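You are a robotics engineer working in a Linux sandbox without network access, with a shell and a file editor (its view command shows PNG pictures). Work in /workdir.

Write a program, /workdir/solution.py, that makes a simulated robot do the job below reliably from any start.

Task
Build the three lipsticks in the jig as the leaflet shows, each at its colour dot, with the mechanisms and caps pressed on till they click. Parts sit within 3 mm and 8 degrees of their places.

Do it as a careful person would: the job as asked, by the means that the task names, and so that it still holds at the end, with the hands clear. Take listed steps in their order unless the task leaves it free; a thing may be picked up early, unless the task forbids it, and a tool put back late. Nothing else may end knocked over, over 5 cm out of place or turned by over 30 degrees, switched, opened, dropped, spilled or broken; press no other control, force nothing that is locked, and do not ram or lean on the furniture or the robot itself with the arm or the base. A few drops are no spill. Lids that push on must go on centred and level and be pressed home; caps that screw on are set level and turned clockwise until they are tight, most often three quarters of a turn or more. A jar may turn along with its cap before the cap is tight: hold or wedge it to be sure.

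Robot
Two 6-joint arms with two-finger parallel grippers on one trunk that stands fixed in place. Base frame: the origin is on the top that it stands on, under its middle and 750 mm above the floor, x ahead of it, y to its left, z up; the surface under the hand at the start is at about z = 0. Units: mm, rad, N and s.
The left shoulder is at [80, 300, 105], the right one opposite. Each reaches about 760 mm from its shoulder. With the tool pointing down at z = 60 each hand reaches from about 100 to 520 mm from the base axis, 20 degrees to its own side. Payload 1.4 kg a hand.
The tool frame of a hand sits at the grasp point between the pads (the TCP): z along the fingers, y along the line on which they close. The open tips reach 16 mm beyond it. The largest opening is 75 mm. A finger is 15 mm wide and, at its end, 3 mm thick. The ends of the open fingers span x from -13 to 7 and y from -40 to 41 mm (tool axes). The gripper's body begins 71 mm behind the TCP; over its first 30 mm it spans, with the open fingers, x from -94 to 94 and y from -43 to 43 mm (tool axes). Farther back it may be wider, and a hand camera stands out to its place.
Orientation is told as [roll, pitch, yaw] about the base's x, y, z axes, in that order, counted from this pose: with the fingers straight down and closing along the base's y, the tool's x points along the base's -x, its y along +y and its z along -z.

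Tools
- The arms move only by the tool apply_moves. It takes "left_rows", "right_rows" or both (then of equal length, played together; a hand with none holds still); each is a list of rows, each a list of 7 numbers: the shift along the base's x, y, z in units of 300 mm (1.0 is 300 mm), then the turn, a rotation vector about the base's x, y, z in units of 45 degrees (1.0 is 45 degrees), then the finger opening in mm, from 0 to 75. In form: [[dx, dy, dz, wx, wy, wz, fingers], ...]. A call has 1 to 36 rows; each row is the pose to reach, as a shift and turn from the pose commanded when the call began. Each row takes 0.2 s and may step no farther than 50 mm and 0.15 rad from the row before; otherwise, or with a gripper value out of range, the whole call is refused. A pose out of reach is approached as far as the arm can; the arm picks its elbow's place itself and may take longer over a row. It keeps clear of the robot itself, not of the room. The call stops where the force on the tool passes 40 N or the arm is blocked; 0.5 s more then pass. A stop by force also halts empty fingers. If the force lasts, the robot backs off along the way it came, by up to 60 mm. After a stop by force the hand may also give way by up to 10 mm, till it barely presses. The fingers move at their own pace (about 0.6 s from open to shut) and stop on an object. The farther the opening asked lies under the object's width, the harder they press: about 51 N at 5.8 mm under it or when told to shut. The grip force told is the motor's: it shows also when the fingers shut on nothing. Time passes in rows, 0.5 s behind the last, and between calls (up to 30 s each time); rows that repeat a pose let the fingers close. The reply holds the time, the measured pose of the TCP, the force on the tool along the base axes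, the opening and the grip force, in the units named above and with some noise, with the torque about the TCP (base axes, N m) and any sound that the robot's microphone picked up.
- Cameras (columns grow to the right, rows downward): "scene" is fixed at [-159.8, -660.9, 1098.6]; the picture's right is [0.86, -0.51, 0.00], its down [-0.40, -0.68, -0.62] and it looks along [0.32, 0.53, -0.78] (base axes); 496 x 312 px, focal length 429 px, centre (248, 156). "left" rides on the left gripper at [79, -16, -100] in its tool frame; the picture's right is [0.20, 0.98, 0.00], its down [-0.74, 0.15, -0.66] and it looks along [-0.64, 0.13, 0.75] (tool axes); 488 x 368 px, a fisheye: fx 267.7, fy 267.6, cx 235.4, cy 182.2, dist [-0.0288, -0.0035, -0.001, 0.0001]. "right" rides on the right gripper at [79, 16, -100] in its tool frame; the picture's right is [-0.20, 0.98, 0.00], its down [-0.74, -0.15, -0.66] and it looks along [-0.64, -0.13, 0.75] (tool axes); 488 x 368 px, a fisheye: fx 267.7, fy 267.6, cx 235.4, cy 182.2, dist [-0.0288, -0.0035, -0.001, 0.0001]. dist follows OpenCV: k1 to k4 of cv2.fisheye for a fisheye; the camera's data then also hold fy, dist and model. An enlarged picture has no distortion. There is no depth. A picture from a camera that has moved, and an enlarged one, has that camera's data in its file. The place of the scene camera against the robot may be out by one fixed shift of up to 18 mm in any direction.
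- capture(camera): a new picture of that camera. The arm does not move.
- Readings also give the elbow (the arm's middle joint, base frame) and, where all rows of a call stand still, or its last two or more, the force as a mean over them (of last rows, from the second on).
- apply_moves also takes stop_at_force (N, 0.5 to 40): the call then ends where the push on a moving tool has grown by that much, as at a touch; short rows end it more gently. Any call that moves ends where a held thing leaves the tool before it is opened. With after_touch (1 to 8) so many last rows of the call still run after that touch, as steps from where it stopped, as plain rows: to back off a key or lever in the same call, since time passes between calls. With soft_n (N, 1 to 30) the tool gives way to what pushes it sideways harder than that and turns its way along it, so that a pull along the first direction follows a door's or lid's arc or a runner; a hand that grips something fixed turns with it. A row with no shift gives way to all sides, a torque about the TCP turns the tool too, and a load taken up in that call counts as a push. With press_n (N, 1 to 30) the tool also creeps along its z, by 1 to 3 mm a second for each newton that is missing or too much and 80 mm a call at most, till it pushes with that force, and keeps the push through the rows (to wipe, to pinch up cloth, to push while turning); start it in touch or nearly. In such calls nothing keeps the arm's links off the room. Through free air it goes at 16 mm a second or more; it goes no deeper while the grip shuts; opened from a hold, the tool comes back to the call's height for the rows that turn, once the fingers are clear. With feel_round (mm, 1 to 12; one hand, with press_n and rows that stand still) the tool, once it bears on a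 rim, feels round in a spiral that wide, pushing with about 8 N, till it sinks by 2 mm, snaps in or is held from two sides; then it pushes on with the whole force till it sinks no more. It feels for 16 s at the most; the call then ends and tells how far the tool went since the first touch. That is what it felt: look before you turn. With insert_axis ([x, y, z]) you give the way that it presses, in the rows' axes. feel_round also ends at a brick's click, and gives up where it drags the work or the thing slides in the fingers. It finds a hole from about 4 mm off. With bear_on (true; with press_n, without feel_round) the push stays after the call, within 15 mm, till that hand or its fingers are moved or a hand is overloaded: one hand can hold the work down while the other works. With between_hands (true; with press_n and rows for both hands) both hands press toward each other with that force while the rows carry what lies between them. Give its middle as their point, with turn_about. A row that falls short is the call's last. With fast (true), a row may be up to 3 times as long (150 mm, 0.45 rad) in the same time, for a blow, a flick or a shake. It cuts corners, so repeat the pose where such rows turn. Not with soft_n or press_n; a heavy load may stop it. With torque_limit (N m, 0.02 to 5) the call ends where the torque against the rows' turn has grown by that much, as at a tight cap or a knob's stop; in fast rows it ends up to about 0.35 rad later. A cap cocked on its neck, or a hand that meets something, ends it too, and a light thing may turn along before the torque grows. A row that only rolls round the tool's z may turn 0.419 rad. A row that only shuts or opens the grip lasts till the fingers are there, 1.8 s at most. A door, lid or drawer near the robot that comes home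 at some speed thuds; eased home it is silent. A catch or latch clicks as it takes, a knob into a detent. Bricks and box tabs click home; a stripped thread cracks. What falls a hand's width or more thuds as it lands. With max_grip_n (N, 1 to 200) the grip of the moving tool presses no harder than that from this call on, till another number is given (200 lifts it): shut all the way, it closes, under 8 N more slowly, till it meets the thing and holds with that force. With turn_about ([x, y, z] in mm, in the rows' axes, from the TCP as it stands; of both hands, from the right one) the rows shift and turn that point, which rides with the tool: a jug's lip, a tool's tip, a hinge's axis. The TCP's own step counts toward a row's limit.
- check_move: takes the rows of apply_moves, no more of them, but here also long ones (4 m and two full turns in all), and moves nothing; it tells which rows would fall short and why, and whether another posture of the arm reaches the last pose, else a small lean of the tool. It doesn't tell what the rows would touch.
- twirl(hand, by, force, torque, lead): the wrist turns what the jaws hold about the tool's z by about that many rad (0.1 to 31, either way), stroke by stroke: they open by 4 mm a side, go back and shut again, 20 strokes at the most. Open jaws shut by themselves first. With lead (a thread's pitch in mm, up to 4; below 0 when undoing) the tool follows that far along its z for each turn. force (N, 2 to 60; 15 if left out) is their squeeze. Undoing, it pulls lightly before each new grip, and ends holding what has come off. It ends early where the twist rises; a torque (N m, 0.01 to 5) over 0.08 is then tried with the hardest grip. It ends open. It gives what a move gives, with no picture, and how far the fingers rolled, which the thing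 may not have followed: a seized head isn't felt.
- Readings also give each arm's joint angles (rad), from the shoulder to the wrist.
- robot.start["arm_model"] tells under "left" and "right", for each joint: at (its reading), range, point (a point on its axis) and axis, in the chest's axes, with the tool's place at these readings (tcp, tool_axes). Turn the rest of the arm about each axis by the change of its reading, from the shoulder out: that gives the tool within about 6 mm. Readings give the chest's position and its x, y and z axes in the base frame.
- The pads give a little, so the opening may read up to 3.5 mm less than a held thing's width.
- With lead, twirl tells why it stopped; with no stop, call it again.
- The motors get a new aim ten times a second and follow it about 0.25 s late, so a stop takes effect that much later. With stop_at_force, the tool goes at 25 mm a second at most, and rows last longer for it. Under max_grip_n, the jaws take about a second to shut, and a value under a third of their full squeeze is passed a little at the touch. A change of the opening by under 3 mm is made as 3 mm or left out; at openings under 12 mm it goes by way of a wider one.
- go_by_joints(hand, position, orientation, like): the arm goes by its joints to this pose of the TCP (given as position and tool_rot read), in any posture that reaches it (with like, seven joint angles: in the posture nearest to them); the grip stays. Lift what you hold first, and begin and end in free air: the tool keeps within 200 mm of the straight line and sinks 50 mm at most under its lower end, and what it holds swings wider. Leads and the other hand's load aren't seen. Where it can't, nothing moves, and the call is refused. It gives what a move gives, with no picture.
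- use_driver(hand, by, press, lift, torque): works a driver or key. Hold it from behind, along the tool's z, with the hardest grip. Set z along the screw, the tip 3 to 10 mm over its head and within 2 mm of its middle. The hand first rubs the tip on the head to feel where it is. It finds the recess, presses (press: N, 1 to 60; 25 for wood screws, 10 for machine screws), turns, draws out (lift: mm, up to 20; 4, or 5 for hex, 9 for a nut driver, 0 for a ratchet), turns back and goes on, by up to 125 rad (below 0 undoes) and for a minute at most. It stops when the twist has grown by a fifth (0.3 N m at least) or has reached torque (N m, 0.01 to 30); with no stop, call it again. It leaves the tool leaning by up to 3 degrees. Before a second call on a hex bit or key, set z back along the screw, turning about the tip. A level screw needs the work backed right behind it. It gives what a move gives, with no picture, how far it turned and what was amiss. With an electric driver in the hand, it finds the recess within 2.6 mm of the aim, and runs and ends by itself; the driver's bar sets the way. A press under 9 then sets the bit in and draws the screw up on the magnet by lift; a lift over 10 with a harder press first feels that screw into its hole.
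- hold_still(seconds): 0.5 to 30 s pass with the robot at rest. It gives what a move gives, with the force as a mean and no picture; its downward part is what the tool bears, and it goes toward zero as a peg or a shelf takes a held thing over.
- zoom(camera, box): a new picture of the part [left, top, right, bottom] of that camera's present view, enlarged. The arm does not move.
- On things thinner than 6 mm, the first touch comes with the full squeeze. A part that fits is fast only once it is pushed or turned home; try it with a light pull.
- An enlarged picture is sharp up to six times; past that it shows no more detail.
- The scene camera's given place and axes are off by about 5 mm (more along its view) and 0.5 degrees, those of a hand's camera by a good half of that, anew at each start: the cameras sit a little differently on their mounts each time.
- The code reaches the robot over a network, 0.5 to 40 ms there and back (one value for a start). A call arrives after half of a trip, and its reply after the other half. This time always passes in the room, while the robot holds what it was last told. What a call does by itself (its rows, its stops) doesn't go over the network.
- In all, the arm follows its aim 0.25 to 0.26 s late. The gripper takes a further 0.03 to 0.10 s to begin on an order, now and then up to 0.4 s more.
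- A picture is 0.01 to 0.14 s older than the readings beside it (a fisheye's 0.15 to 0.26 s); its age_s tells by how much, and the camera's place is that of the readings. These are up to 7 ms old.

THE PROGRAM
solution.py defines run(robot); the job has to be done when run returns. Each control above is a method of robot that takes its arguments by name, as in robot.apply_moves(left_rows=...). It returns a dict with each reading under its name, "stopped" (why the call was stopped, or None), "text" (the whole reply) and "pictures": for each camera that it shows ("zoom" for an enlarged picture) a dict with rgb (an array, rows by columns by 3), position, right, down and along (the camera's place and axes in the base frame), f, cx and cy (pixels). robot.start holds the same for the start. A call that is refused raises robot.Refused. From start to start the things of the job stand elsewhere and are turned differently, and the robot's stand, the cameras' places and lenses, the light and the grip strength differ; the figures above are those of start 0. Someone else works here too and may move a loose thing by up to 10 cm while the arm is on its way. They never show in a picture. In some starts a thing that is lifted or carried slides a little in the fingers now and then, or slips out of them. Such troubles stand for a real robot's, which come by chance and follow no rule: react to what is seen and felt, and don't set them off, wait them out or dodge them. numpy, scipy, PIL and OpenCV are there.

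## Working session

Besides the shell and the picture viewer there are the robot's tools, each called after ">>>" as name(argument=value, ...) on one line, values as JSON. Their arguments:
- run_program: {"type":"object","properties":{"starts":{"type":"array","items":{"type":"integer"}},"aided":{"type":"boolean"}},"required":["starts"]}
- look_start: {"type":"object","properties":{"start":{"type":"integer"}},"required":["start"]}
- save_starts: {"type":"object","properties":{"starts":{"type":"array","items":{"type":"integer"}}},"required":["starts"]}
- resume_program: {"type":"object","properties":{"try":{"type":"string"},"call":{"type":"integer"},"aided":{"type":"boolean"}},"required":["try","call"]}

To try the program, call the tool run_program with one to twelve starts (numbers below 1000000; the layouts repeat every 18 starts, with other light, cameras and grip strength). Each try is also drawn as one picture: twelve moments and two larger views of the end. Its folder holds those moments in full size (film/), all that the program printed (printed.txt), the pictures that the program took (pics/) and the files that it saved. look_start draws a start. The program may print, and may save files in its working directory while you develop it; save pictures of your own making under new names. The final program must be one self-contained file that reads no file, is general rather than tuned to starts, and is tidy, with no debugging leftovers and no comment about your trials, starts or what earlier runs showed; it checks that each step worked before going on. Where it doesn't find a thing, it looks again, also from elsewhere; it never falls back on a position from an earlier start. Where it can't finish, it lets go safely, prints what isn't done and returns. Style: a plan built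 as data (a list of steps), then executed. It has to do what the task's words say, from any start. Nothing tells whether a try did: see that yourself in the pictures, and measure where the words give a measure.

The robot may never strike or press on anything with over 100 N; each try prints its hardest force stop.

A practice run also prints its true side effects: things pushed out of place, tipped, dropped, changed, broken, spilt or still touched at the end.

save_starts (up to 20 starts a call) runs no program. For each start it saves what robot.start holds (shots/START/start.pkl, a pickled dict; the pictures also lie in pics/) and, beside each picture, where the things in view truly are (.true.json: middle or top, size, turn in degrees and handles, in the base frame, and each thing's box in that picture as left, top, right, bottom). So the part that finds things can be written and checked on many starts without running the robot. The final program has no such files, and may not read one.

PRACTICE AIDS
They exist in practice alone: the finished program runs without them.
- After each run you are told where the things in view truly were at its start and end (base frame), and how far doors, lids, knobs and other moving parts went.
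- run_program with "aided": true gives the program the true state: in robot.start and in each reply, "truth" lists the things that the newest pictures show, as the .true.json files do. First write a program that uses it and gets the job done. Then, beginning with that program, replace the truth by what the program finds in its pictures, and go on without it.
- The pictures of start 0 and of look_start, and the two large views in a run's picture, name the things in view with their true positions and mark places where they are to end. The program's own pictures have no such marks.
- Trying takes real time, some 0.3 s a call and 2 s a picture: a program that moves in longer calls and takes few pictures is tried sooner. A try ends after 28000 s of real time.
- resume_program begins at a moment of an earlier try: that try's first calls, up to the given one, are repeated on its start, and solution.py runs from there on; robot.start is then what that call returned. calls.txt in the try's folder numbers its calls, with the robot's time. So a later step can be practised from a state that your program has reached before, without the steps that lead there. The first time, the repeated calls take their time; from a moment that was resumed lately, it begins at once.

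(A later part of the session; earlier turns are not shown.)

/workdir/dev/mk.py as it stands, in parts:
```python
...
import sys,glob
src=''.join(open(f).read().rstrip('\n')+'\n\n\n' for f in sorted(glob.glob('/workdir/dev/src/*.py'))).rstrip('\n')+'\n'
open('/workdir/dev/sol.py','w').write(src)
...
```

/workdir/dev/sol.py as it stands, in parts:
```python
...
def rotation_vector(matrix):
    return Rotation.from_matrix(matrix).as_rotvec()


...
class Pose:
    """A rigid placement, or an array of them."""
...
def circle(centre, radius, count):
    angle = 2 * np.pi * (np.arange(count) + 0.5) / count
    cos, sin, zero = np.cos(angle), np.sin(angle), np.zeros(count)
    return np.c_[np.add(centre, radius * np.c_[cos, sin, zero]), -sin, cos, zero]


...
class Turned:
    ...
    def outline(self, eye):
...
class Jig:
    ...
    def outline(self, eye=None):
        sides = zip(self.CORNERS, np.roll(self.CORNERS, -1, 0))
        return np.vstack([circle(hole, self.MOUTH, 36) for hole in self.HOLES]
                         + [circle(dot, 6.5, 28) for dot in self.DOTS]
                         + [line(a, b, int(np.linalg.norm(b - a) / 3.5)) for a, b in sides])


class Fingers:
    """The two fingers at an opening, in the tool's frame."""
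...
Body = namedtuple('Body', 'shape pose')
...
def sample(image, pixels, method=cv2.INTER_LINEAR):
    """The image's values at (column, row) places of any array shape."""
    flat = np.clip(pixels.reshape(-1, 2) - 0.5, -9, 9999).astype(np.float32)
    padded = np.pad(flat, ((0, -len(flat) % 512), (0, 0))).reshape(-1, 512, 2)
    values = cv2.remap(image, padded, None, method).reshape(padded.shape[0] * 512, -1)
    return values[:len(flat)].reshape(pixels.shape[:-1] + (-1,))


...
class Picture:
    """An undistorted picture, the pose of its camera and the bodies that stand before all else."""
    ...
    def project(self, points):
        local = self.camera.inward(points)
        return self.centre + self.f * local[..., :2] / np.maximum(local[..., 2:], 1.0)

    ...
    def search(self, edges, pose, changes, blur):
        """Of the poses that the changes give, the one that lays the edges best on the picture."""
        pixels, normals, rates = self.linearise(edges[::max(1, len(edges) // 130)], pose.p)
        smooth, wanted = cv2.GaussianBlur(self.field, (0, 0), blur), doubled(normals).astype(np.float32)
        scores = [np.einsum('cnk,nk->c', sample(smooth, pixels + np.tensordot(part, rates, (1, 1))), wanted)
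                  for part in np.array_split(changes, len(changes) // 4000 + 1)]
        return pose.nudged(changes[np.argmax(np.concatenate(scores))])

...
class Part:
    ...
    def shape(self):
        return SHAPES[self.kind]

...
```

View /tmp/m.png

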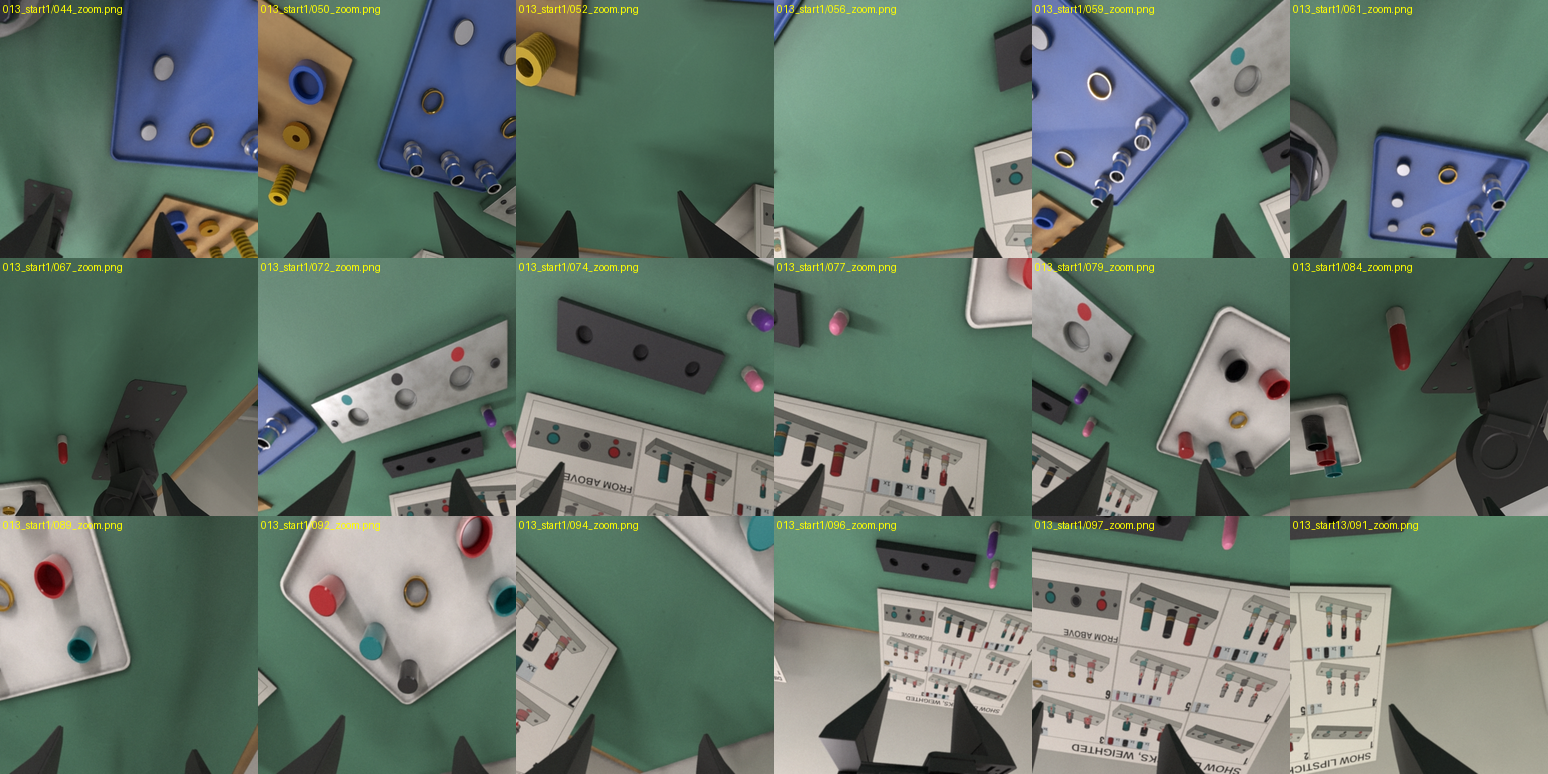

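>>> run_program(starts=[0,2,3,4,5,6,8,9,10,11,12,14], aided=true)

```text
start 0: the program ran to its end; ended at 127 s after 73 calls; force stops 0; side effects: none; picture: runs/014_start0/film.png
truly, at the start (base frame, mm): red lipstick base middle [263.0, 261.0, 19.0], turned -83.0 degrees; steel weight middle [297.0, -213.0, 10.0], turned -98.0 degrees; pink dummy bullet middle [173.0, 22.0, 20.0], turned 167.0 degrees; gold collar middle [322.0, 269.0, 9.0], turned -83.0 degrees; black lipstick base middle [270.0, 206.0, 19.0], turned -83.0 degrees; steel weight middle [290.0, -269.0, 10.0], turned -98.0 degrees; red dummy bullet middle [342.0, 87.0, 20.0], turned -16.0 degrees; gold collar middle [357.0, -221.0, 9.0], turned -98.0 degrees; teal lipstick base middle [256.0, 317.0, 19.0], turned -83.0 degrees; steel weight middle [282.0, -324.0, 10.0], turned -98.0 degrees; purple dummy bullet middle [104.0, -56.0, 20.0], turned 85.0 degrees; gold collar middle [342.0, -332.0, 9.0], turned -98.0 degrees; silver mechanism middle [416.0, -229.0, 31.0], turned -98.0 degrees; red lipstick cap middle [389.0, 220.0, 24.0], turned -83.0 degrees; silver mechanism middle [409.0, -285.0, 31.0], turned -98.0 degrees; black lipstick cap middle [375.0, 332.0, 24.0], turned -83.0 degrees
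truly, at the end (base frame, mm): red lipstick base middle [263.0, 261.0, 19.0], turned -83.0 degrees; steel weight middle [297.0, -213.0, 10.0], turned -98.0 degrees; pink dummy bullet middle [173.0, 22.0, 20.0], turned 167.0 degrees; gold collar middle [322.0, 269.0, 9.0], turned -83.0 degrees; black lipstick base middle [270.0, 206.0, 19.0], turned -83.0 degrees; steel weight middle [290.0, -269.0, 10.0], turned -98.0 degrees; red dummy bullet middle [342.0, 87.0, 20.0], turned -16.0 degrees; gold collar middle [357.0, -221.0, 9.0], turned -98.0 degrees; teal lipstick base middle [256.0, 317.0, 19.0], turned -83.0 degrees; steel weight middle [282.0, -324.0, 10.0], turned -98.0 degrees; purple dummy bullet middle [104.0, -56.0, 20.0], turned 85.0 degrees; gold collar middle [342.0, -332.0, 9.0], turned -98.0 degrees; silver mechanism middle [416.0, -229.0, 31.0], turned -98.0 degrees; red lipstick cap middle [389.0, 220.0, 24.0], turned -83.0 degrees; silver mechanism middle [409.0, -285.0, 31.0], turned -98.0 degrees; black lipstick cap middle [375.0, 332.0, 24.0], turned -83.0 degrees

start 2: the program ran to its end; ended at 141 s after 76 calls; force stops 0; side effects: none; picture: runs/014_start2/film.png
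truly, at the start (base frame, mm): red lipstick base middle [197.0, 145.0, 19.0], turned -78.0 degrees; steel weight middle [253.0, -254.0, 10.0], turned -81.0 degrees; pink dummy bullet middle [419.0, -45.0, 20.0], turned 131.0 degrees; gold collar middle [256.0, 157.0, 9.0], turned -78.0 degrees; black lipstick base middle [209.0, 90.0, 19.0], turned -78.0 degrees; steel weight middle [261.0, -309.0, 10.0], turned -81.0 degrees; gold collar middle [312.0, -245.0, 9.0], turned -81.0 degrees; teal lipstick base middle [186.0, 200.0, 19.0], turned -78.0 degrees; steel weight middle [269.0, -364.0, 10.0], turned -81.0 degrees; purple dummy bullet middle [334.0, -102.0, 20.0], turned 76.0 degrees; gold collar middle [329.0, -355.0, 9.0], turned -81.0 degrees; silver mechanism middle [371.0, -236.0, 31.0], turned -81.0 degrees; red lipstick cap middle [326.0, 115.0, 24.0], turned -78.0 degrees; silver mechanism middle [380.0, -291.0, 31.0], turned -81.0 degrees; black lipstick cap middle [303.0, 224.0, 24.0], turned -78.0 degrees; silver mechanism middle [388.0, -346.0, 31.0], turned -81.0 degrees
truly, at the end (base frame, mm): red lipstick base middle [197.0, 145.0, 19.0], turned -78.0 degrees; steel weight middle [253.0, -254.0, 10.0], turned -81.0 degrees; pink dummy bullet middle [419.0, -45.0, 20.0], turned 131.0 degrees; gold collar middle [256.0, 157.0, 9.0], turned -78.0 degrees; black lipstick base middle [209.0, 90.0, 19.0], turned -78.0 degrees; steel weight middle [261.0, -309.0, 10.0], turned -81.0 degrees; red dummy bullet middle [171.0, -112.0, 20.0], turned 19.0 degrees; gold collar middle [312.0, -245.0, 9.0], turned -81.0 degrees; teal lipstick base middle [186.0, 200.0, 19.0], turned -78.0 degrees; steel weight middle [269.0, -364.0, 10.0], turned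 -81.0 degrees; purple dummy bullet middle [334.0, -102.0, 20.0], turned 76.0 degrees; gold collar middle [329.0, -355.0, 9.0], turned -81.0 degrees; silver mechanism middle [371.0, -236.0, 31.0], turned -81.0 degrees; red lipstick cap middle [326.0, 115.0, 24.0], turned -78.0 degrees; silver mechanism middle [380.0, -291.0, 31.0], turned -81.0 degrees; black lipstick cap middle [303.0, 224.0, 24.0], turned -78.0 degrees

start 3: the program ran to its end; ended at 144 s after 78 calls; force stops 0; side effects: none; picture: runs/014_start3/film.png
truly, at the start (base frame, mm): red lipstick base middle [254.0, 389.0, 19.0], turned -119.0 degrees; steel weight middle [273.0, -141.0, 10.0], turned -91.0 degrees; pink dummy bullet middle [344.0, 104.0, 20.0], turned -123.0 degrees; gold collar middle [307.0, 361.0, 9.0], turned -119.0 degrees; black lipstick base middle [227.0, 340.0, 19.0], turned -119.0 degrees; steel weight middle [272.0, -196.0, 10.0], turned -91.0 degrees; red dummy bullet middle [340.0, -42.0, 20.0], turned 135.0 degrees; gold collar middle [333.0, -141.0, 9.0], turned -91.0 degrees; teal lipstick base middle [281.0, 439.0, 19.0], turned -119.0 degrees; steel weight middle [271.0, -252.0, 10.0], turned -91.0 degrees; purple dummy bullet middle [296.0, -39.0, 20.0], turned 135.0 degrees; gold collar middle [331.0, -253.0, 9.0], turned -91.0 degrees; silver mechanism middle [393.0, -142.0, 31.0], turned -91.0 degrees; red lipstick cap middle [332.0, 283.0, 24.0], turned -119.0 degrees; silver mechanism middle [392.0, -198.0, 31.0], turned -91.0 degrees; black lipstick cap middle [386.0, 381.0, 24.0], turned -119.0 degrees
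truly, at the end (base frame, mm): red lipstick base middle [254.0, 389.0, 19.0], turned -119.0 degrees; steel weight middle [273.0, -141.0, 10.0], turned -91.0 degrees; pink dummy bullet middle [344.0, 104.0, 20.0], turned -123.0 degrees; gold collar middle [307.0, 361.0, 9.0], turned -119.0 degrees; black lipstick base middle [227.0, 340.0, 19.0], turned -119.0 degrees; steel weight middle [272.0, -196.0, 10.0], turned -91.0 degrees; red dummy bullet middle [340.0, -42.0, 20.0], turned 135.0 degrees; gold collar middle [333.0, -141.0, 9.0], turned -91.0 degrees; teal lipstick base middle [281.0, 439.0, 19.0], turned -119.0 degrees; steel weight middle [271.0, -252.0, 10.0], turned -91.0 degrees; purple dummy bullet middle [296.0, -39.0, 20.0], turned 135.0 degrees; gold collar middle [331.0, -253.0, 9.0], turned -91.0 degrees; silver mechanism middle [393.0, -142.0, 31.0], turned -91.0 degrees; red lipstick cap middle [332.0, 283.0, 24.0], turned -119.0 degrees; silver mechanism middle [392.0, -198.0, 31.0], turned -91.0 degrees; black lipstick cap middle [386.0, 381.0, 24.0], turned -119.0 degrees

start 4: the program ran to its end; ended at 139 s after 77 calls; force stops 0; side effects: none; picture: runs/014_start4/film.png
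truly, at the start (base frame, mm): red lipstick base middle [219.0, 220.0, 19.0], turned -92.0 degrees; steel weight middle [255.0, -262.0, 10.0], turned -91.0 degrees; pink dummy bullet middle [234.0, -113.0, 20.0], turned 61.0 degrees; gold collar middle [279.0, 219.0, 9.0], turned -92.0 degrees; black lipstick base middle [217.0, 164.0, 19.0], turned -92.0 degrees; steel weight middle [254.0, -318.0, 10.0], turned -91.0 degrees; red dummy bullet middle [423.0, 49.0, 20.0], turned -78.0 degrees; gold collar middle [315.0, -263.0, 9.0], turned -91.0 degrees; teal lipstick base middle [220.0, 276.0, 19.0], turned -92.0 degrees; steel weight middle [253.0, -374.0, 10.0], turned -91.0 degrees; gold collar middle [313.0, -375.0, 9.0], turned -91.0 degrees; silver mechanism middle [375.0, -264.0, 31.0], turned -91.0 degrees; red lipstick cap middle [337.0, 161.0, 24.0], turned -92.0 degrees; silver mechanism middle [374.0, -320.0, 31.0], turned -91.0 degrees; black lipstick cap middle [340.0, 273.0, 24.0], turned -92.0 degrees; silver mechanism middle [373.0, -376.0, 31.0], turned -91.0 degrees
truly, at the end (base frame, mm): red lipstick base middle [219.0, 220.0, 19.0], turned -92.0 degrees; steel weight middle [255.0, -262.0, 10.0], turned -91.0 degrees; pink dummy bullet middle [234.0, -113.0, 20.0], turned 61.0 degrees; gold collar middle [279.0, 219.0, 9.0], turned -92.0 degrees; black lipstick base middle [217.0, 164.0, 19.0], turned -92.0 degrees; steel weight middle [254.0, -318.0, 10.0], turned -91.0 degrees; red dummy bullet middle [423.0, 49.0, 20.0], turned -78.0 degrees; gold collar middle [315.0, -263.0, 9.0], turned -91.0 degrees; teal lipstick base middle [220.0, 276.0, 19.0], turned -92.0 degrees; gold collar middle [313.0, -375.0, 9.0], turned -91.0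 degrees; silver mechanism middle [375.0, -264.0, 31.0], turned -91.0 degrees; red lipstick cap middle [337.0, 161.0, 24.0], turned -92.0 degrees; silver mechanism middle [374.0, -320.0, 31.0], turned -91.0 degrees; black lipstick cap middle [340.0, 273.0, 24.0], turned -92.0 degrees; silver mechanism middle [373.0, -376.0, 31.0], turned -91.0 degrees; teal lipstick cap middle [339.0, 217.0, 24.0], turned -92.0 degrees

start 5: the program ran to its end; ended at 136 s after 76 calls; force stops 0; side effects: none; picture: runs/014_start5/film.png
truly, at the start (base frame, mm): red lipstick base middle [301.0, 190.0, 19.0], turned -105.0 degrees; steel weight middle [279.0, -287.0, 10.0], turned -92.0 degrees; pink dummy bullet middle [200.0, -169.0, 20.0], turned -4.0 degrees; gold collar middle [359.0, 174.0, 9.0], turned -105.0 degrees; black lipstick base middle [286.0, 136.0, 19.0], turned -105.0 degrees; steel weight middle [277.0, -343.0, 10.0], turned -92.0 degrees; red dummy bullet middle [441.0, -134.0, 20.0], turned -32.0 degrees; gold collar middle [339.0, -289.0, 9.0], turned -92.0 degrees; teal lipstick base middle [316.0, 244.0, 19.0], turned -105.0 degrees; steel weight middle [275.0, -399.0, 10.0], turned -92.0 degrees; purple dummy bullet middle [110.0, 159.0, 20.0], turned -78.0 degrees; gold collar middle [335.0, -401.0, 9.0], turned -92.0 degrees; silver mechanism middle [399.0, -291.0, 31.0], turned -92.0 degrees; red lipstick cap middle [402.0, 104.0, 24.0], turned -105.0 degrees; silver mechanism middle [397.0, -347.0, 31.0], turned -92.0 degrees; black lipstick cap middle [431.0, 212.0, 24.0], turned -105.0 degrees
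truly, at the end (base frame, mm): red lipstick base middle [301.0, 190.0, 19.0], turned -105.0 degrees; steel weight middle [279.0, -287.0, 10.0], turned -92.0 degrees; pink dummy bullet middle [200.0, -169.0, 20.0], turned -4.0 degrees; gold collar middle [359.0, 174.0, 9.0], turned -105.0 degrees; black lipstick base middle [286.0, 136.0, 19.0], turned -105.0 degrees; steel weight middle [277.0, -343.0, 10.0], turned -92.0 degrees; red dummy bullet middle [441.0, -134.0, 20.0], turned -32.0 degrees; gold collar middle [339.0, -289.0, 9.0], turned -92.0 degrees; teal lipstick base middle [316.0, 244.0, 19.0], turned -105.0 degrees; steel weight middle [275.0, -399.0, 10.0], turned -92.0 degrees; gold collar middle [335.0, -401.0, 9.0], turned -92.0 degrees; silver mechanism middle [399.0, -291.0, 31.0], turned -92.0 degrees; red lipstick cap middle [402.0, 104.0, 24.0], turned -105.0 degrees; silver mechanism middle [397.0, -347.0, 31.0], turned -92.0 degrees; black lipstick cap middle [431.0, 212.0, 24.0], turned -105.0 degrees; silver mechanism middle [395.0, -403.0, 31.0], turned -92.0 degrees

start 6: the program ran to its end; ended at 143 s after 78 calls; force stops 0; side effects: none; picture: runs/014_start6/film.png
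truly, at the start (base frame, mm): red lipstick base middle [209.0, 190.0, 19.0], turned -95.0 degrees; steel weight middle [289.0, -261.0, 10.0], turned -98.0 degrees; pink dummy bullet middle [333.0, -190.0, 20.0], turned -163.0 degrees; gold collar middle [268.0, 184.0, 9.0], turned -95.0 degrees; black lipstick base middle [203.0, 134.0, 19.0], turned -95.0 degrees; steel weight middle [282.0, -317.0, 10.0], turned -98.0 degrees; red dummy bullet middle [138.0, -63.0, 20.0], turned 18.0 degrees; gold collar middle [349.0, -269.0, 9.0], turned -98.0 degrees; teal lipstick base middle [214.0, 246.0, 19.0], turned -95.0 degrees; steel weight middle [275.0, -372.0, 10.0], turned -98.0 degrees; purple dummy bullet middle [410.0, 86.0, 20.0], turned 167.0 degrees; gold collar middle [334.0, -380.0, 9.0], turned -98.0 degrees; silver mechanism middle [408.0, -277.0, 31.0], turned -98.0 degrees; red lipstick cap middle [323.0, 123.0, 24.0], turned -95.0 degrees; silver mechanism middle [401.0, -332.0, 31.0], turned -98.0 degrees; black lipstick cap middle [333.0, 235.0, 24.0], turned -95.0 degrees
truly, at the end (base frame, mm): red lipstick base middle [209.0, 190.0, 19.0], turned -95.0 degrees; steel weight middle [289.0, -261.0, 10.0], turned -98.0 degrees; pink dummy bullet middle [333.0, -190.0, 20.0], turned -163.0 degrees; gold collar middle [268.0, 184.0, 9.0], turned -95.0 degrees; black lipstick base middle [203.0, 134.0, 19.0], turned -95.0 degrees; steel weight middle [282.0, -317.0, 10.0], turned -98.0 degrees; red dummy bullet middle [138.0, -63.0, 20.0], turned 18.0 degrees; gold collar middle [349.0, -269.0, 9.0], turned -98.0 degrees; teal lipstick base middle [214.0, 246.0, 19.0], turned -95.0 degrees; steel weight middle [275.0, -372.0, 10.0], turned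 -98.0 degrees; purple dummy bullet middle [410.0, 86.0, 20.0], turned 167.0 degrees; gold collar middle [334.0, -380.0, 9.0], turned -98.0 degrees; silver mechanism middle [408.0, -277.0, 31.0], turned -98.0 degrees; red lipstick cap middle [323.0, 123.0, 24.0], turned -95.0 degrees; silver mechanism middle [401.0, -332.0, 31.0], turned -98.0 degrees; black lipstick cap middle [333.0, 235.0, 24.0], turned -95.0 degrees

start 8: the program ran to its end; ended at 125 s after 72 calls; force stops 0; side effects: none; picture: runs/014_start8/film.png
truly, at the start (base frame, mm): red lipstick base middle [248.0, 276.0, 19.0], turned -98.0 degrees; steel weight middle [227.0, -134.0, 10.0], turned -119.0 degrees; pink dummy bullet middle [335.0, -56.0, 20.0], turned -161.0 degrees; gold collar middle [307.0, 267.0, 9.0], turned -98.0 degrees; black lipstick base middle [240.0, 221.0, 19.0], turned -98.0 degrees; steel weight middle [199.0, -183.0, 10.0], turned -119.0 degrees; red dummy bullet middle [449.0, 214.0, 20.0], turned 26.0 degrees; gold collar middle [279.0, -163.0, 9.0], turned -119.0 degrees; teal lipstick base middle [256.0, 331.0, 19.0], turned -98.0 degrees; purple dummy bullet middle [483.0, 244.0, 20.0], turned -71.0 degrees; gold collar middle [225.0, -261.0, 9.0], turned -119.0 degrees; silver mechanism middle [331.0, -192.0, 31.0], turned -119.0 degrees; red lipstick cap middle [359.0, 204.0, 24.0], turned -98.0 degrees; silver mechanism middle [304.0, -241.0, 31.0], turned -119.0 degrees; black lipstick cap middle [374.0, 314.0, 24.0], turned -98.0 degrees; silver mechanism middle [277.0, -290.0, 31.0], turned -119.0 degrees
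truly, at the end (base frame, mm): red lipstick base middle [248.0, 276.0, 19.0], turned -98.0 degrees; pink dummy bullet middle [335.0, -56.0, 20.0], turned -161.0 degrees; gold collar middle [307.0, 267.0, 9.0], turned -98.0 degrees; black lipstick base middle [240.0, 221.0, 19.0], turned -98.0 degrees; red dummy bullet middle [449.0, 214.0, 20.0], turned 26.0 degrees; teal lipstick base middle [256.0, 331.0, 19.0], turned -98.0 degrees; purple dummy bullet middle [483.0, 244.0, 20.0], turned -71.0 degrees; gold collar middle [225.0, -261.0, 9.0], turned -119.0 degrees; silver mechanism middle [331.0, -192.0, 31.0], turned -119.0 degrees; red lipstick cap middle [359.0, 204.0, 24.0], turned -98.0 degrees; silver mechanism middle [304.0, -241.0, 31.0], turned -119.0 degrees; black lipstick cap middle [374.0, 314.0, 24.0], turned -98.0 degrees; silver mechanism middle [277.0, -290.0, 31.0], turned -119.0 degrees; teal lipstick cap middle [367.0, 259.0, 24.0], turned -98.0 degrees; blue nest middle [260.0, -396.0, 21.0], turned -90.0 degrees; red nest middle [260.0, -508.0, 21.0], turned -90.0 degrees

start 9: the program ran to its end; ended at 126 s after 72 calls; force stops 0; side effects: none; picture: runs/014_start9/film.png
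truly, at the start (base frame, mm): red lipstick base middle [275.0, 259.0, 19.0], turned -81.0 degrees; steel weight middle [238.0, -144.0, 10.0], turned -103.0 degrees; pink dummy bullet middle [183.0, 29.0, 20.0], turned 133.0 degrees; gold collar middle [334.0, 269.0, 9.0], turned -81.0 degrees; black lipstick base middle [284.0, 204.0, 19.0], turned -81.0 degrees; steel weight middle [225.0, -199.0, 10.0], turned -103.0 degrees; red dummy bullet middle [346.0, 117.0, 20.0], turned 168.0 degrees; gold collar middle [296.0, -158.0, 9.0], turned -103.0 degrees; teal lipstick base middle [266.0, 315.0, 19.0], turned -81.0 degrees; steel weight middle [213.0, -253.0, 10.0], turned -103.0 degrees; purple dummy bullet middle [171.0, 271.0, 20.0], turned -41.0 degrees; gold collar middle [271.0, -267.0, 9.0], turned -103.0 degrees; silver mechanism middle [355.0, -171.0, 31.0], turned -103.0 degrees; red lipstick cap middle [402.0, 224.0, 24.0], turned -81.0 degrees; silver mechanism middle [342.0, -226.0, 31.0], turned -103.0 degrees; black lipstick cap middle [384.0, 334.0, 24.0], turned -81.0 degrees
truly, at the end (base frame, mm): red lipstick base middle [275.0, 259.0, 19.0], turned -81.0 degrees; steel weight middle [238.0, -144.0, 10.0], turned -103.0 degrees; pink dummy bullet middle [183.0, 29.0, 20.0], turned 133.0 degrees; gold collar middle [334.0, 269.0, 9.0], turned -81.0 degrees; black lipstick base middle [284.0, 204.0, 19.0], turned -81.0 degrees; steel weight middle [225.0, -199.0, 10.0], turned -103.0 degrees; red dummy bullet middle [346.0, 117.0, 20.0], turned 168.0 degrees; gold collar middle [296.0, -158.0, 9.0], turned -103.0 degrees; teal lipstick base middle [266.0, 315.0, 19.0], turned -81.0 degrees; steel weight middle [213.0, -253.0, 10.0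], turned -103.0 degrees; gold collar middle [271.0, -267.0, 9.0], turned -103.0 degrees; silver mechanism middle [355.0, -171.0, 31.0], turned -103.0 degrees; red lipstick cap middle [402.0, 224.0, 24.0], turned -81.0 degrees; silver mechanism middle [342.0, -226.0, 31.0], turned -103.0 degrees; black lipstick cap middle [384.0, 334.0, 24.0], turned -81.0 degrees; silver mechanism middle [329.0, -280.0, 31.0], turned -103.0 degrees

start 10: the program ran to its end; ended at 124 s after 72 calls; force stops 0; side effects: none; picture: runs/014_start10/film.png
truly, at the start (base frame, mm): red lipstick base middle [257.0, 295.0, 19.0], turned -95.0 degrees; steel weight middle [268.0, -165.0, 10.0], turned -84.0 degrees; pink dummy bullet middle [156.0, -33.0, 20.0], turned -94.0 degrees; gold collar middle [317.0, 289.0, 9.0], turned -95.0 degrees; black lipstick base middle [252.0, 239.0, 19.0], turned -95.0 degrees; steel weight middle [274.0, -221.0, 10.0], turned -84.0 degrees; red dummy bullet middle [97.0, 150.0, 20.0], turned -36.0 degrees; gold collar middle [328.0, -159.0, 9.0], turned -84.0 degrees; teal lipstick base middle [262.0, 351.0, 19.0], turned -95.0 degrees; steel weight middle [279.0, -277.0, 10.0], turned -84.0 degrees; purple dummy bullet middle [177.0, 92.0, 20.0], turned -12.0 degrees; gold collar middle [339.0, -271.0, 9.0], turned -84.0 degrees; silver mechanism middle [388.0, -153.0, 31.0], turned -84.0 degrees; red lipstick cap middle [371.0, 228.0, 24.0], turned -95.0 degrees; silver mechanism middle [393.0, -209.0, 31.0], turned -84.0 degrees; black lipstick cap middle [382.0, 339.0, 24.0], turned -95.0 degrees
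truly, at the end (base frame, mm): red lipstick base middle [257.0, 295.0, 19.0], turned -95.0 degrees; steel weight middle [268.0, -165.0, 10.0], turned -84.0 degrees; pink dummy bullet middle [156.0, -33.0, 20.0], turned -94.0 degrees; gold collar middle [317.0, 289.0, 9.0], turned -95.0 degrees; black lipstick base middle [252.0, 239.0, 19.0], turned -95.0 degrees; steel weight middle [274.0, -221.0, 10.0], turned -84.0 degrees; red dummy bullet middle [97.0, 150.0, 20.0], turned -36.0 degrees; gold collar middle [328.0, -159.0, 9.0], turned -84.0 degrees; teal lipstick base middle [262.0, 351.0, 19.0], turned -95.0 degrees; steel weight middle [279.0, -277.0, 10.0], turned -84.0 degrees; purple dummy bullet middle [177.0, 92.0, 20.0], turned -12.0 degrees; gold collar middle [339.0, -271.0, 9.0], turned -84.0 degrees; silver mechanism middle [388.0, -153.0, 31.0], turned -84.0 degrees; red lipstick cap middle [371.0, 228.0, 24.0], turned -95.0 degrees; silver mechanism middle [393.0, -209.0, 31.0], turned -84.0 degrees; black lipstick cap middle [382.0, 339.0, 24.0], turned -95.0 degrees

start 11: the program ran to its end; ended at 136 s after 76 calls; force stops 0; side effects: none; picture: runs/014_start11/film.png
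truly, at the start (base frame, mm): red lipstick base middle [332.0, 192.0, 19.0], turned -104.0 degrees; steel weight middle [213.0, -287.0, 10.0], turned -68.0 degrees; pink dummy bullet middle [379.0, 6.0, 20.0], turned -94.0 degrees; gold collar middle [391.0, 177.0, 9.0], turned -104.0 degrees; black lipstick base middle [319.0, 137.0, 19.0], turned -104.0 degrees; steel weight middle [234.0, -339.0, 10.0], turned -68.0 degrees; red dummy bullet middle [226.0, 207.0, 20.0], turned -3.0 degrees; gold collar middle [269.0, -264.0, 9.0], turned -68.0 degrees; teal lipstick base middle [346.0, 246.0, 19.0], turned -104.0 degrees; steel weight middle [256.0, -391.0, 10.0], turned -68.0 degrees; purple dummy bullet middle [191.0, -32.0, 20.0], turned -12.0 degrees; gold collar middle [311.0, -368.0, 9.0], turned -68.0 degrees; silver mechanism middle [324.0, -241.0, 31.0], turned -68.0 degrees; red lipstick cap middle [436.0, 109.0, 24.0], turned -104.0 degrees; silver mechanism middle [345.0, -293.0, 31.0], turned -68.0 degrees; black lipstick cap middle [462.0, 217.0, 24.0], turned -104.0 degrees
truly, at the end (base frame, mm): red lipstick base middle [332.0, 192.0, 19.0], turned -104.0 degrees; steel weight middle [213.0, -287.0, 10.0], turned -68.0 degrees; pink dummy bullet middle [379.0, 6.0, 20.0], turned -94.0 degrees; gold collar middle [391.0, 177.0, 9.0], turned -104.0 degrees; black lipstick base middle [319.0, 137.0, 19.0], turned -104.0 degrees; steel weight middle [234.0, -339.0, 10.0], turned -68.0 degrees; red dummy bullet middle [226.0, 207.0, 20.0], turned -3.0 degrees; gold collar middle [269.0, -264.0, 9.0], turned -68.0 degrees; teal lipstick base middle [346.0, 246.0, 19.0], turned -104.0 degrees; purple dummy bullet middle [191.0, -32.0, 20.0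], turned -12.0 degrees; gold collar middle [311.0, -368.0, 9.0], turned -68.0 degrees; silver mechanism middle [324.0, -241.0, 31.0], turned -68.0 degrees; red lipstick cap middle [436.0, 109.0, 24.0], turned -104.0 degrees; silver mechanism middle [345.0, -293.0, 31.0], turned -68.0 degrees; black lipstick cap middle [462.0, 217.0, 24.0], turned -104.0 degrees; silver mechanism middle [367.0, -345.0, 31.0], turned -68.0 degrees

start 12: the program ran to its end; ended at 144 s after 77 calls; force stops 0; side effects: none; picture: runs/014_start12/film.png
truly, at the start (base frame, mm): steel weight middle [190.0, 76.0, 10.0], turned -112.0 degrees; pink dummy bullet middle [153.0, 263.0, 20.0], turned -11.0 degrees; gold collar middle [206.0, 509.0, 9.0], turned -121.0 degrees; steel weight middle [169.0, 24.0, 10.0], turned -112.0 degrees; red dummy bullet middle [406.0, 396.0, 20.0], turned 135.0 degrees; gold collar middle [246.0, 54.0, 9.0], turned -112.0 degrees; teal lipstick base middle [183.0, 588.0, 19.0], turned -121.0 degrees; steel weight middle [149.0, -28.0, 10.0], turned -112.0 degrees; purple dummy bullet middle [337.0, 204.0, 20.0], turned 75.0 degrees; gold collar middle [205.0, -50.0, 9.0], turned -112.0 degrees; silver mechanism middle [302.0, 32.0, 31.0], turned -112.0 degrees; red lipstick cap middle [229.0, 430.0, 24.0], turned -121.0 degrees; silver mechanism middle [281.0, -20.0, 31.0], turned -112.0 degrees; black lipstick cap middle [286.0, 526.0, 24.0], turned -121.0 degrees; silver mechanism middle [260.0, -72.0, 31.0], turned -112.0 degrees; teal lipstick cap middle [257.0, 478.0, 24.0], turned -121.0 degrees
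truly, at the end (base frame, mm): steel weight middle [190.0, 76.0, 10.0], turned -112.0 degrees; pink dummy bullet middle [153.0, 263.0, 20.0], turned -11.0 degrees; gold collar middle [206.0, 509.0, 9.0], turned -121.0 degrees; steel weight middle [169.0, 24.0, 10.0], turned -112.0 degrees; red dummy bullet middle [406.0, 396.0, 20.0], turned 135.0 degrees; gold collar middle [246.0, 54.0, 9.0], turned -112.0 degrees; teal lipstick base middle [183.0, 588.0, 19.0], turned -121.0 degrees; steel weight middle [149.0, -28.0, 10.0], turned -112.0 degrees; purple dummy bullet middle [337.0, 204.0, 20.0], turned 75.0 degrees; gold collar middle [205.0, -50.0, 9.0], turned -112.0 degrees; silver mechanism middle [302.0, 32.0, 31.0], turned -112.0 degrees; red lipstick cap middle [229.0, 430.0, 24.0], turned -121.0 degrees; black lipstick cap middle [286.0, 526.0, 24.0], turned -121.0 degrees; teal lipstick cap middle [257.0, 478.0, 24.0], turned -121.0 degrees; red nest middle [260.0, -308.0, 21.0], turned -90.0 degrees; bronze bush middle [322.0, -310.0, 24.0], turned -90.0 degrees

start 14: the program ran to its end; ended at 126 s after 72 calls; force stops 0; side effects: none; picture: runs/014_start14/film.png
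truly, at the start (base frame, mm): red lipstick base middle [254.0, 275.0, 19.0], turned -94.0 degrees; steel weight middle [226.0, -142.0, 10.0], turned -88.0 degrees; pink dummy bullet middle [398.0, 145.0, 20.0], turned -149.0 degrees; gold collar middle [314.0, 271.0, 9.0], turned -94.0 degrees; black lipstick base middle [250.0, 219.0, 19.0], turned -94.0 degrees; steel weight middle [229.0, -198.0, 10.0], turned -88.0 degrees; red dummy bullet middle [156.0, -186.0, 20.0], turned -56.0 degrees; gold collar middle [286.0, -139.0, 9.0], turned -88.0 degrees; teal lipstick base middle [258.0, 331.0, 19.0], turned -94.0 degrees; steel weight middle [231.0, -254.0, 10.0], turned -88.0 degrees; purple dummy bullet middle [53.0, 144.0, 20.0], turned 138.0 degrees; gold collar middle [291.0, -251.0, 9.0], turned -88.0 degrees; silver mechanism middle [346.0, -137.0, 31.0], turned -88.0 degrees; red lipstick cap middle [369.0, 210.0, 24.0], turned -94.0 degrees; silver mechanism middle [349.0, -193.0, 31.0], turned -88.0 degrees; black lipstick cap middle [378.0, 322.0, 24.0], turned -94.0 degrees
truly, at the end (base frame, mm): red lipstick base middle [254.0, 275.0, 19.0], turned -94.0 degrees; steel weight middle [226.0, -142.0, 10.0], turned -88.0 degrees; pink dummy bullet middle [398.0, 145.0, 20.0], turned -149.0 degrees; gold collar middle [314.0, 271.0, 9.0], turned -94.0 degrees; black lipstick base middle [250.0, 219.0, 19.0], turned -94.0 degrees; steel weight middle [229.0, -198.0, 10.0], turned -88.0 degrees; red dummy bullet middle [156.0, -186.0, 20.0], turned -56.0 degrees; gold collar middle [286.0, -139.0, 9.0], turned -88.0 degrees; teal lipstick base middle [258.0, 331.0, 19.0], turned -94.0 degrees; steel weight middle [231.0, -254.0, 10.0], turned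 -88.0 degrees; purple dummy bullet middle [53.0, 144.0, 20.0], turned 138.0 degrees; gold collar middle [291.0, -251.0, 9.0], turned -88.0 degrees; silver mechanism middle [346.0, -137.0, 31.0], turned -88.0 degrees; red lipstick cap middle [369.0, 210.0, 24.0], turned -94.0 degrees; silver mechanism middle [349.0, -193.0, 31.0], turned -88.0 degrees; black lipstick cap middle [378.0, 322.0, 24.0], turned -94.0 degrees
```

>>> run_program(starts=[15,17], aided=true)

```text
start 15: the program ran to its end; ended at 139 s after 76 calls; force stops 0; side effects: none; picture: runs/015_start15/film.png
truly, at the start (base frame, mm): red lipstick base middle [205.0, 180.0, 19.0], turned -78.0 degrees; steel weight middle [204.0, -277.0, 10.0], turned -85.0 degrees; pink dummy bullet middle [340.0, -75.0, 20.0], turned -171.0 degrees; gold collar middle [264.0, 192.0, 9.0], turned -78.0 degrees; black lipstick base middle [217.0, 125.0, 19.0], turned -78.0 degrees; steel weight middle [209.0, -332.0, 10.0], turned -85.0 degrees; red dummy bullet middle [405.0, -259.0, 20.0], turned -169.0 degrees; gold collar middle [264.0, -272.0, 9.0], turned -85.0 degrees; teal lipstick base middle [194.0, 235.0, 19.0], turned -78.0 degrees; steel weight middle [213.0, -388.0, 10.0], turned -85.0 degrees; purple dummy bullet middle [479.0, -425.0, 20.0], turned -111.0 degrees; gold collar middle [273.0, -383.0, 9.0], turned -85.0 degrees; silver mechanism middle [324.0, -267.0, 31.0], turned -85.0 degrees; red lipstick cap middle [334.0, 150.0, 24.0], turned -78.0 degrees; silver mechanism middle [328.0, -322.0, 31.0], turned -85.0 degrees; black lipstick cap middle [311.0, 260.0, 24.0], turned -78.0 degrees
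truly, at the end (base frame, mm): red lipstick base middle [205.0, 180.0, 19.0], turned -78.0 degrees; steel weight middle [204.0, -277.0, 10.0], turned -85.0 degrees; pink dummy bullet middle [340.0, -75.0, 20.0], turned -171.0 degrees; gold collar middle [264.0, 192.0, 9.0], turned -78.0 degrees; black lipstick base middle [217.0, 125.0, 19.0], turned -78.0 degrees; steel weight middle [209.0, -332.0, 10.0], turned -85.0 degrees; red dummy bullet middle [405.0, -259.0, 20.0], turned -169.0 degrees; gold collar middle [264.0, -272.0, 9.0], turned -85.0 degrees; teal lipstick base middle [194.0, 235.0, 19.0], turned -78.0 degrees; steel weight middle [213.0, -388.0, 10.0], turned -85.0 degrees; purple dummy bullet middle [479.0, -425.0, 20.0], turned -111.0 degrees; gold collar middle [273.0, -383.0, 9.0], turned -85.0 degrees; silver mechanism middle [324.0, -267.0, 31.0], turned -85.0 degrees; red lipstick cap middle [334.0, 150.0, 24.0], turned -78.0 degrees; silver mechanism middle [328.0, -322.0, 31.0], turned -85.0 degrees; black lipstick cap middle [311.0, 260.0, 24.0], turned -78.0 degrees

start 17: the program ran to its end; ended at 139 s after 76 calls; force stops 0; side effects: none; picture: runs/015_start17/film.png
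truly, at the start (base frame, mm): red lipstick base middle [217.0, 225.0, 19.0], turned -103.0 degrees; steel weight middle [251.0, -254.0, 10.0], turned -88.0 degrees; pink dummy bullet middle [501.0, -350.0, 20.0], turned 36.0 degrees; gold collar middle [275.0, 212.0, 9.0], turned -103.0 degrees; black lipstick base middle [204.0, 171.0, 19.0], turned -103.0 degrees; steel weight middle [253.0, -310.0, 10.0], turned -88.0 degrees; gold collar middle [311.0, -252.0, 9.0], turned -88.0 degrees; teal lipstick base middle [229.0, 280.0, 19.0], turned -103.0 degrees; steel weight middle [255.0, -366.0, 10.0], turned -88.0 degrees; gold collar middle [315.0, -364.0, 9.0], turned -88.0 degrees; silver mechanism middle [371.0, -250.0, 31.0], turned -88.0 degrees; red lipstick cap middle [321.0, 144.0, 24.0], turned -103.0 degrees; silver mechanism middle [373.0, -306.0, 31.0], turned -88.0 degrees; black lipstick cap middle [346.0, 253.0, 24.0], turned -103.0 degrees; silver mechanism middle [375.0, -362.0, 31.0], turned -88.0 degrees; teal lipstick cap middle [334.0, 198.0, 24.0], turned -103.0 degrees
truly, at the end (base frame, mm): red lipstick base middle [217.0, 225.0, 19.0], turned -103.0 degrees; steel weight middle [251.0, -254.0, 10.0], turned -88.0 degrees; pink dummy bullet middle [501.0, -350.0, 20.0], turned 36.0 degrees; gold collar middle [275.0, 212.0, 9.0], turned -103.0 degrees; black lipstick base middle [204.0, 171.0, 19.0], turned -103.0 degrees; steel weight middle [253.0, -310.0, 10.0], turned -88.0 degrees; gold collar middle [311.0, -252.0, 9.0], turned -88.0 degrees; teal lipstick base middle [229.0, 280.0, 19.0], turned -103.0 degrees; purple dummy bullet middle [182.0, -21.0, 20.0], turned 73.0 degrees; gold collar middle [315.0, -364.0, 9.0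], turned -88.0 degrees; silver mechanism middle [371.0, -250.0, 31.0], turned -88.0 degrees; red lipstick cap middle [321.0, 144.0, 24.0], turned -103.0 degrees; silver mechanism middle [373.0, -306.0, 31.0], turned -88.0 degrees; black lipstick cap middle [346.0, 253.0, 24.0], turned -103.0 degrees; silver mechanism middle [375.0, -362.0, 31.0], turned -88.0 degrees; teal lipstick cap middle [334.0, 198.0, 24.0], turned -103.0 degrees
```

```bash
cd /workdir
cat > dev/ds.py <<'EOF'
"""offline access to recorded views"""
import sys,glob,pickle,re
sys.path.insert(0,'/workdir/dev')
from sol import *
np.set_printoptions(suppress=True,precision=2,linewidth=170)
SURVEY={int(re.search(r'start(\d+)',d).group(1)):d for d in sorted(glob.glob('/workdir/runs/01[2345]_start*'))}
def load(d): return pickle.load(open(d+'/views.pkl','rb'))
def pic(v):
    rgb=cv2.imdecode(v['png'],1); tool=Pose(*v['tool'])
    p=Picture(dict(rgb=rgb,f=v['f'],cx=v['cx'],cy=v['cy']),Pose(*v['cam']),[Body(Fingers(v['width']),tool)])
    p.rgb=rgb;p.tool=tool; return p
def truth(D):
    T={}
    for v in D['views']:
        for t in v['truth'] or []: T[(t['name'],tuple(t['centre']))]=t
    return list(T.values())
def draw(p,bodies,colour=(255,255,0),img=None,scale=1):
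    img=cv2.resize(p.rgb,None,fx=scale,fy=scale,interpolation=cv2.INTER_CUBIC) if img is None else img
    if bodies:
        for u in p.project(p.outline(bodies)[:,:3])*scale: cv2.circle(img,tuple(int(x) for x in u),0 if scale==1 else 1,colour,-1)
    return img
def sheet(imgs,cols,out='/tmp/m.png',scale=1.0):
    imgs=[cv2.resize(i,None,fx=scale,fy=scale,interpolation=cv2.INTER_AREA) if scale!=1 else i for i in imgs]
    h=max(i.shape[0] for i in imgs);w=max(i.shape[1] for i in imgs)
    M=np.zeros((h*((len(imgs)+cols-1)//cols),w*cols,3),np.uint8)
    for k,i in enumerate(imgs): M[k//cols*h:k//cols*h+i.shape[0],k%cols*w:k%cols*w+i.shape[1]]=i
    cv2.imwrite(out,M[...,::-1])
def label(img,text,at=(3,14),colour=(255,255,0)):
    img=np.ascontiguousarray(img); cv2.putText(img,str(text),tuple(int(a) for a in at),0,0.45,(0,0,0),3); cv2.putText(img,str(text),tuple(int(a) for a in at),0,0.45,colour,1); return img
EOF
cd dev && python3 - <<'EOF'
from ds import *
ims=[]
for s in sorted(SURVEY):
    D=load(SURVEY[s]); J=Pose(*D['jig'])
    print(s,J.p,np.degrees(rotation_vector(J.R)[2]).round(1),len([t for t in truth(D) if any(k in t['name'] for k in('lipstick','weight','bullet','collar','mechanism'))]))
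    V=[v for v in D['views'] if v['tag']=='leaflet']
    if not V: continue
    p=pic(V[0]); 
    # rectify on a leaning plane
    y,h=np.meshgrid(np.arange(330,-330,-1.5),np.arange(340,-30,-1.5))
    P=np.dstack([J.p[0]+205+h*np.sin(0.3),J.p[1]+y,h*np.cos(0.3)])
    ims.append(label(sample(p.rgb,p.project(P)),s))
sheet(ims,4,scale=0.9)
EOF
```

```text
0 [280.27  -7.69  20.  ] 3.1 16
1 [271.72 232.21  20.  ] 0.8 16
2 [284.04 -68.35  20.  ] 0.3 17
3 [282.66  81.88  20.  ] 0.4 16
4 [288.11 -79.33  20.  ] -3.3 17
5 [283.23 -74.17  20.  ] -0.7 16
6 [268.76 -78.89  20.  ] -1.7 16
7 [285.34  30.47  20.  ] -0.3 16
8 [277.05  25.39  20.  ] -0.9 17
9 [295.07  31.02  20.  ] 0.2 16
10 [278.16  31.54  20.  ] 0.3 16
11 [279.23 -63.43  20.  ] 0.8 16
12 [272.84 234.17  20.  ] 1.6 18
13 [ 267.06 -174.95   20.  ] -1.9 17
14 [234.14  31.24  20.  ] 1.0 16
15 [291.21 -66.17  20.  ] 0.9 16
16 [286.09 229.23  20.  ] -0.6 16
17 [285.01 -73.29  20.  ] -0.8 18
```

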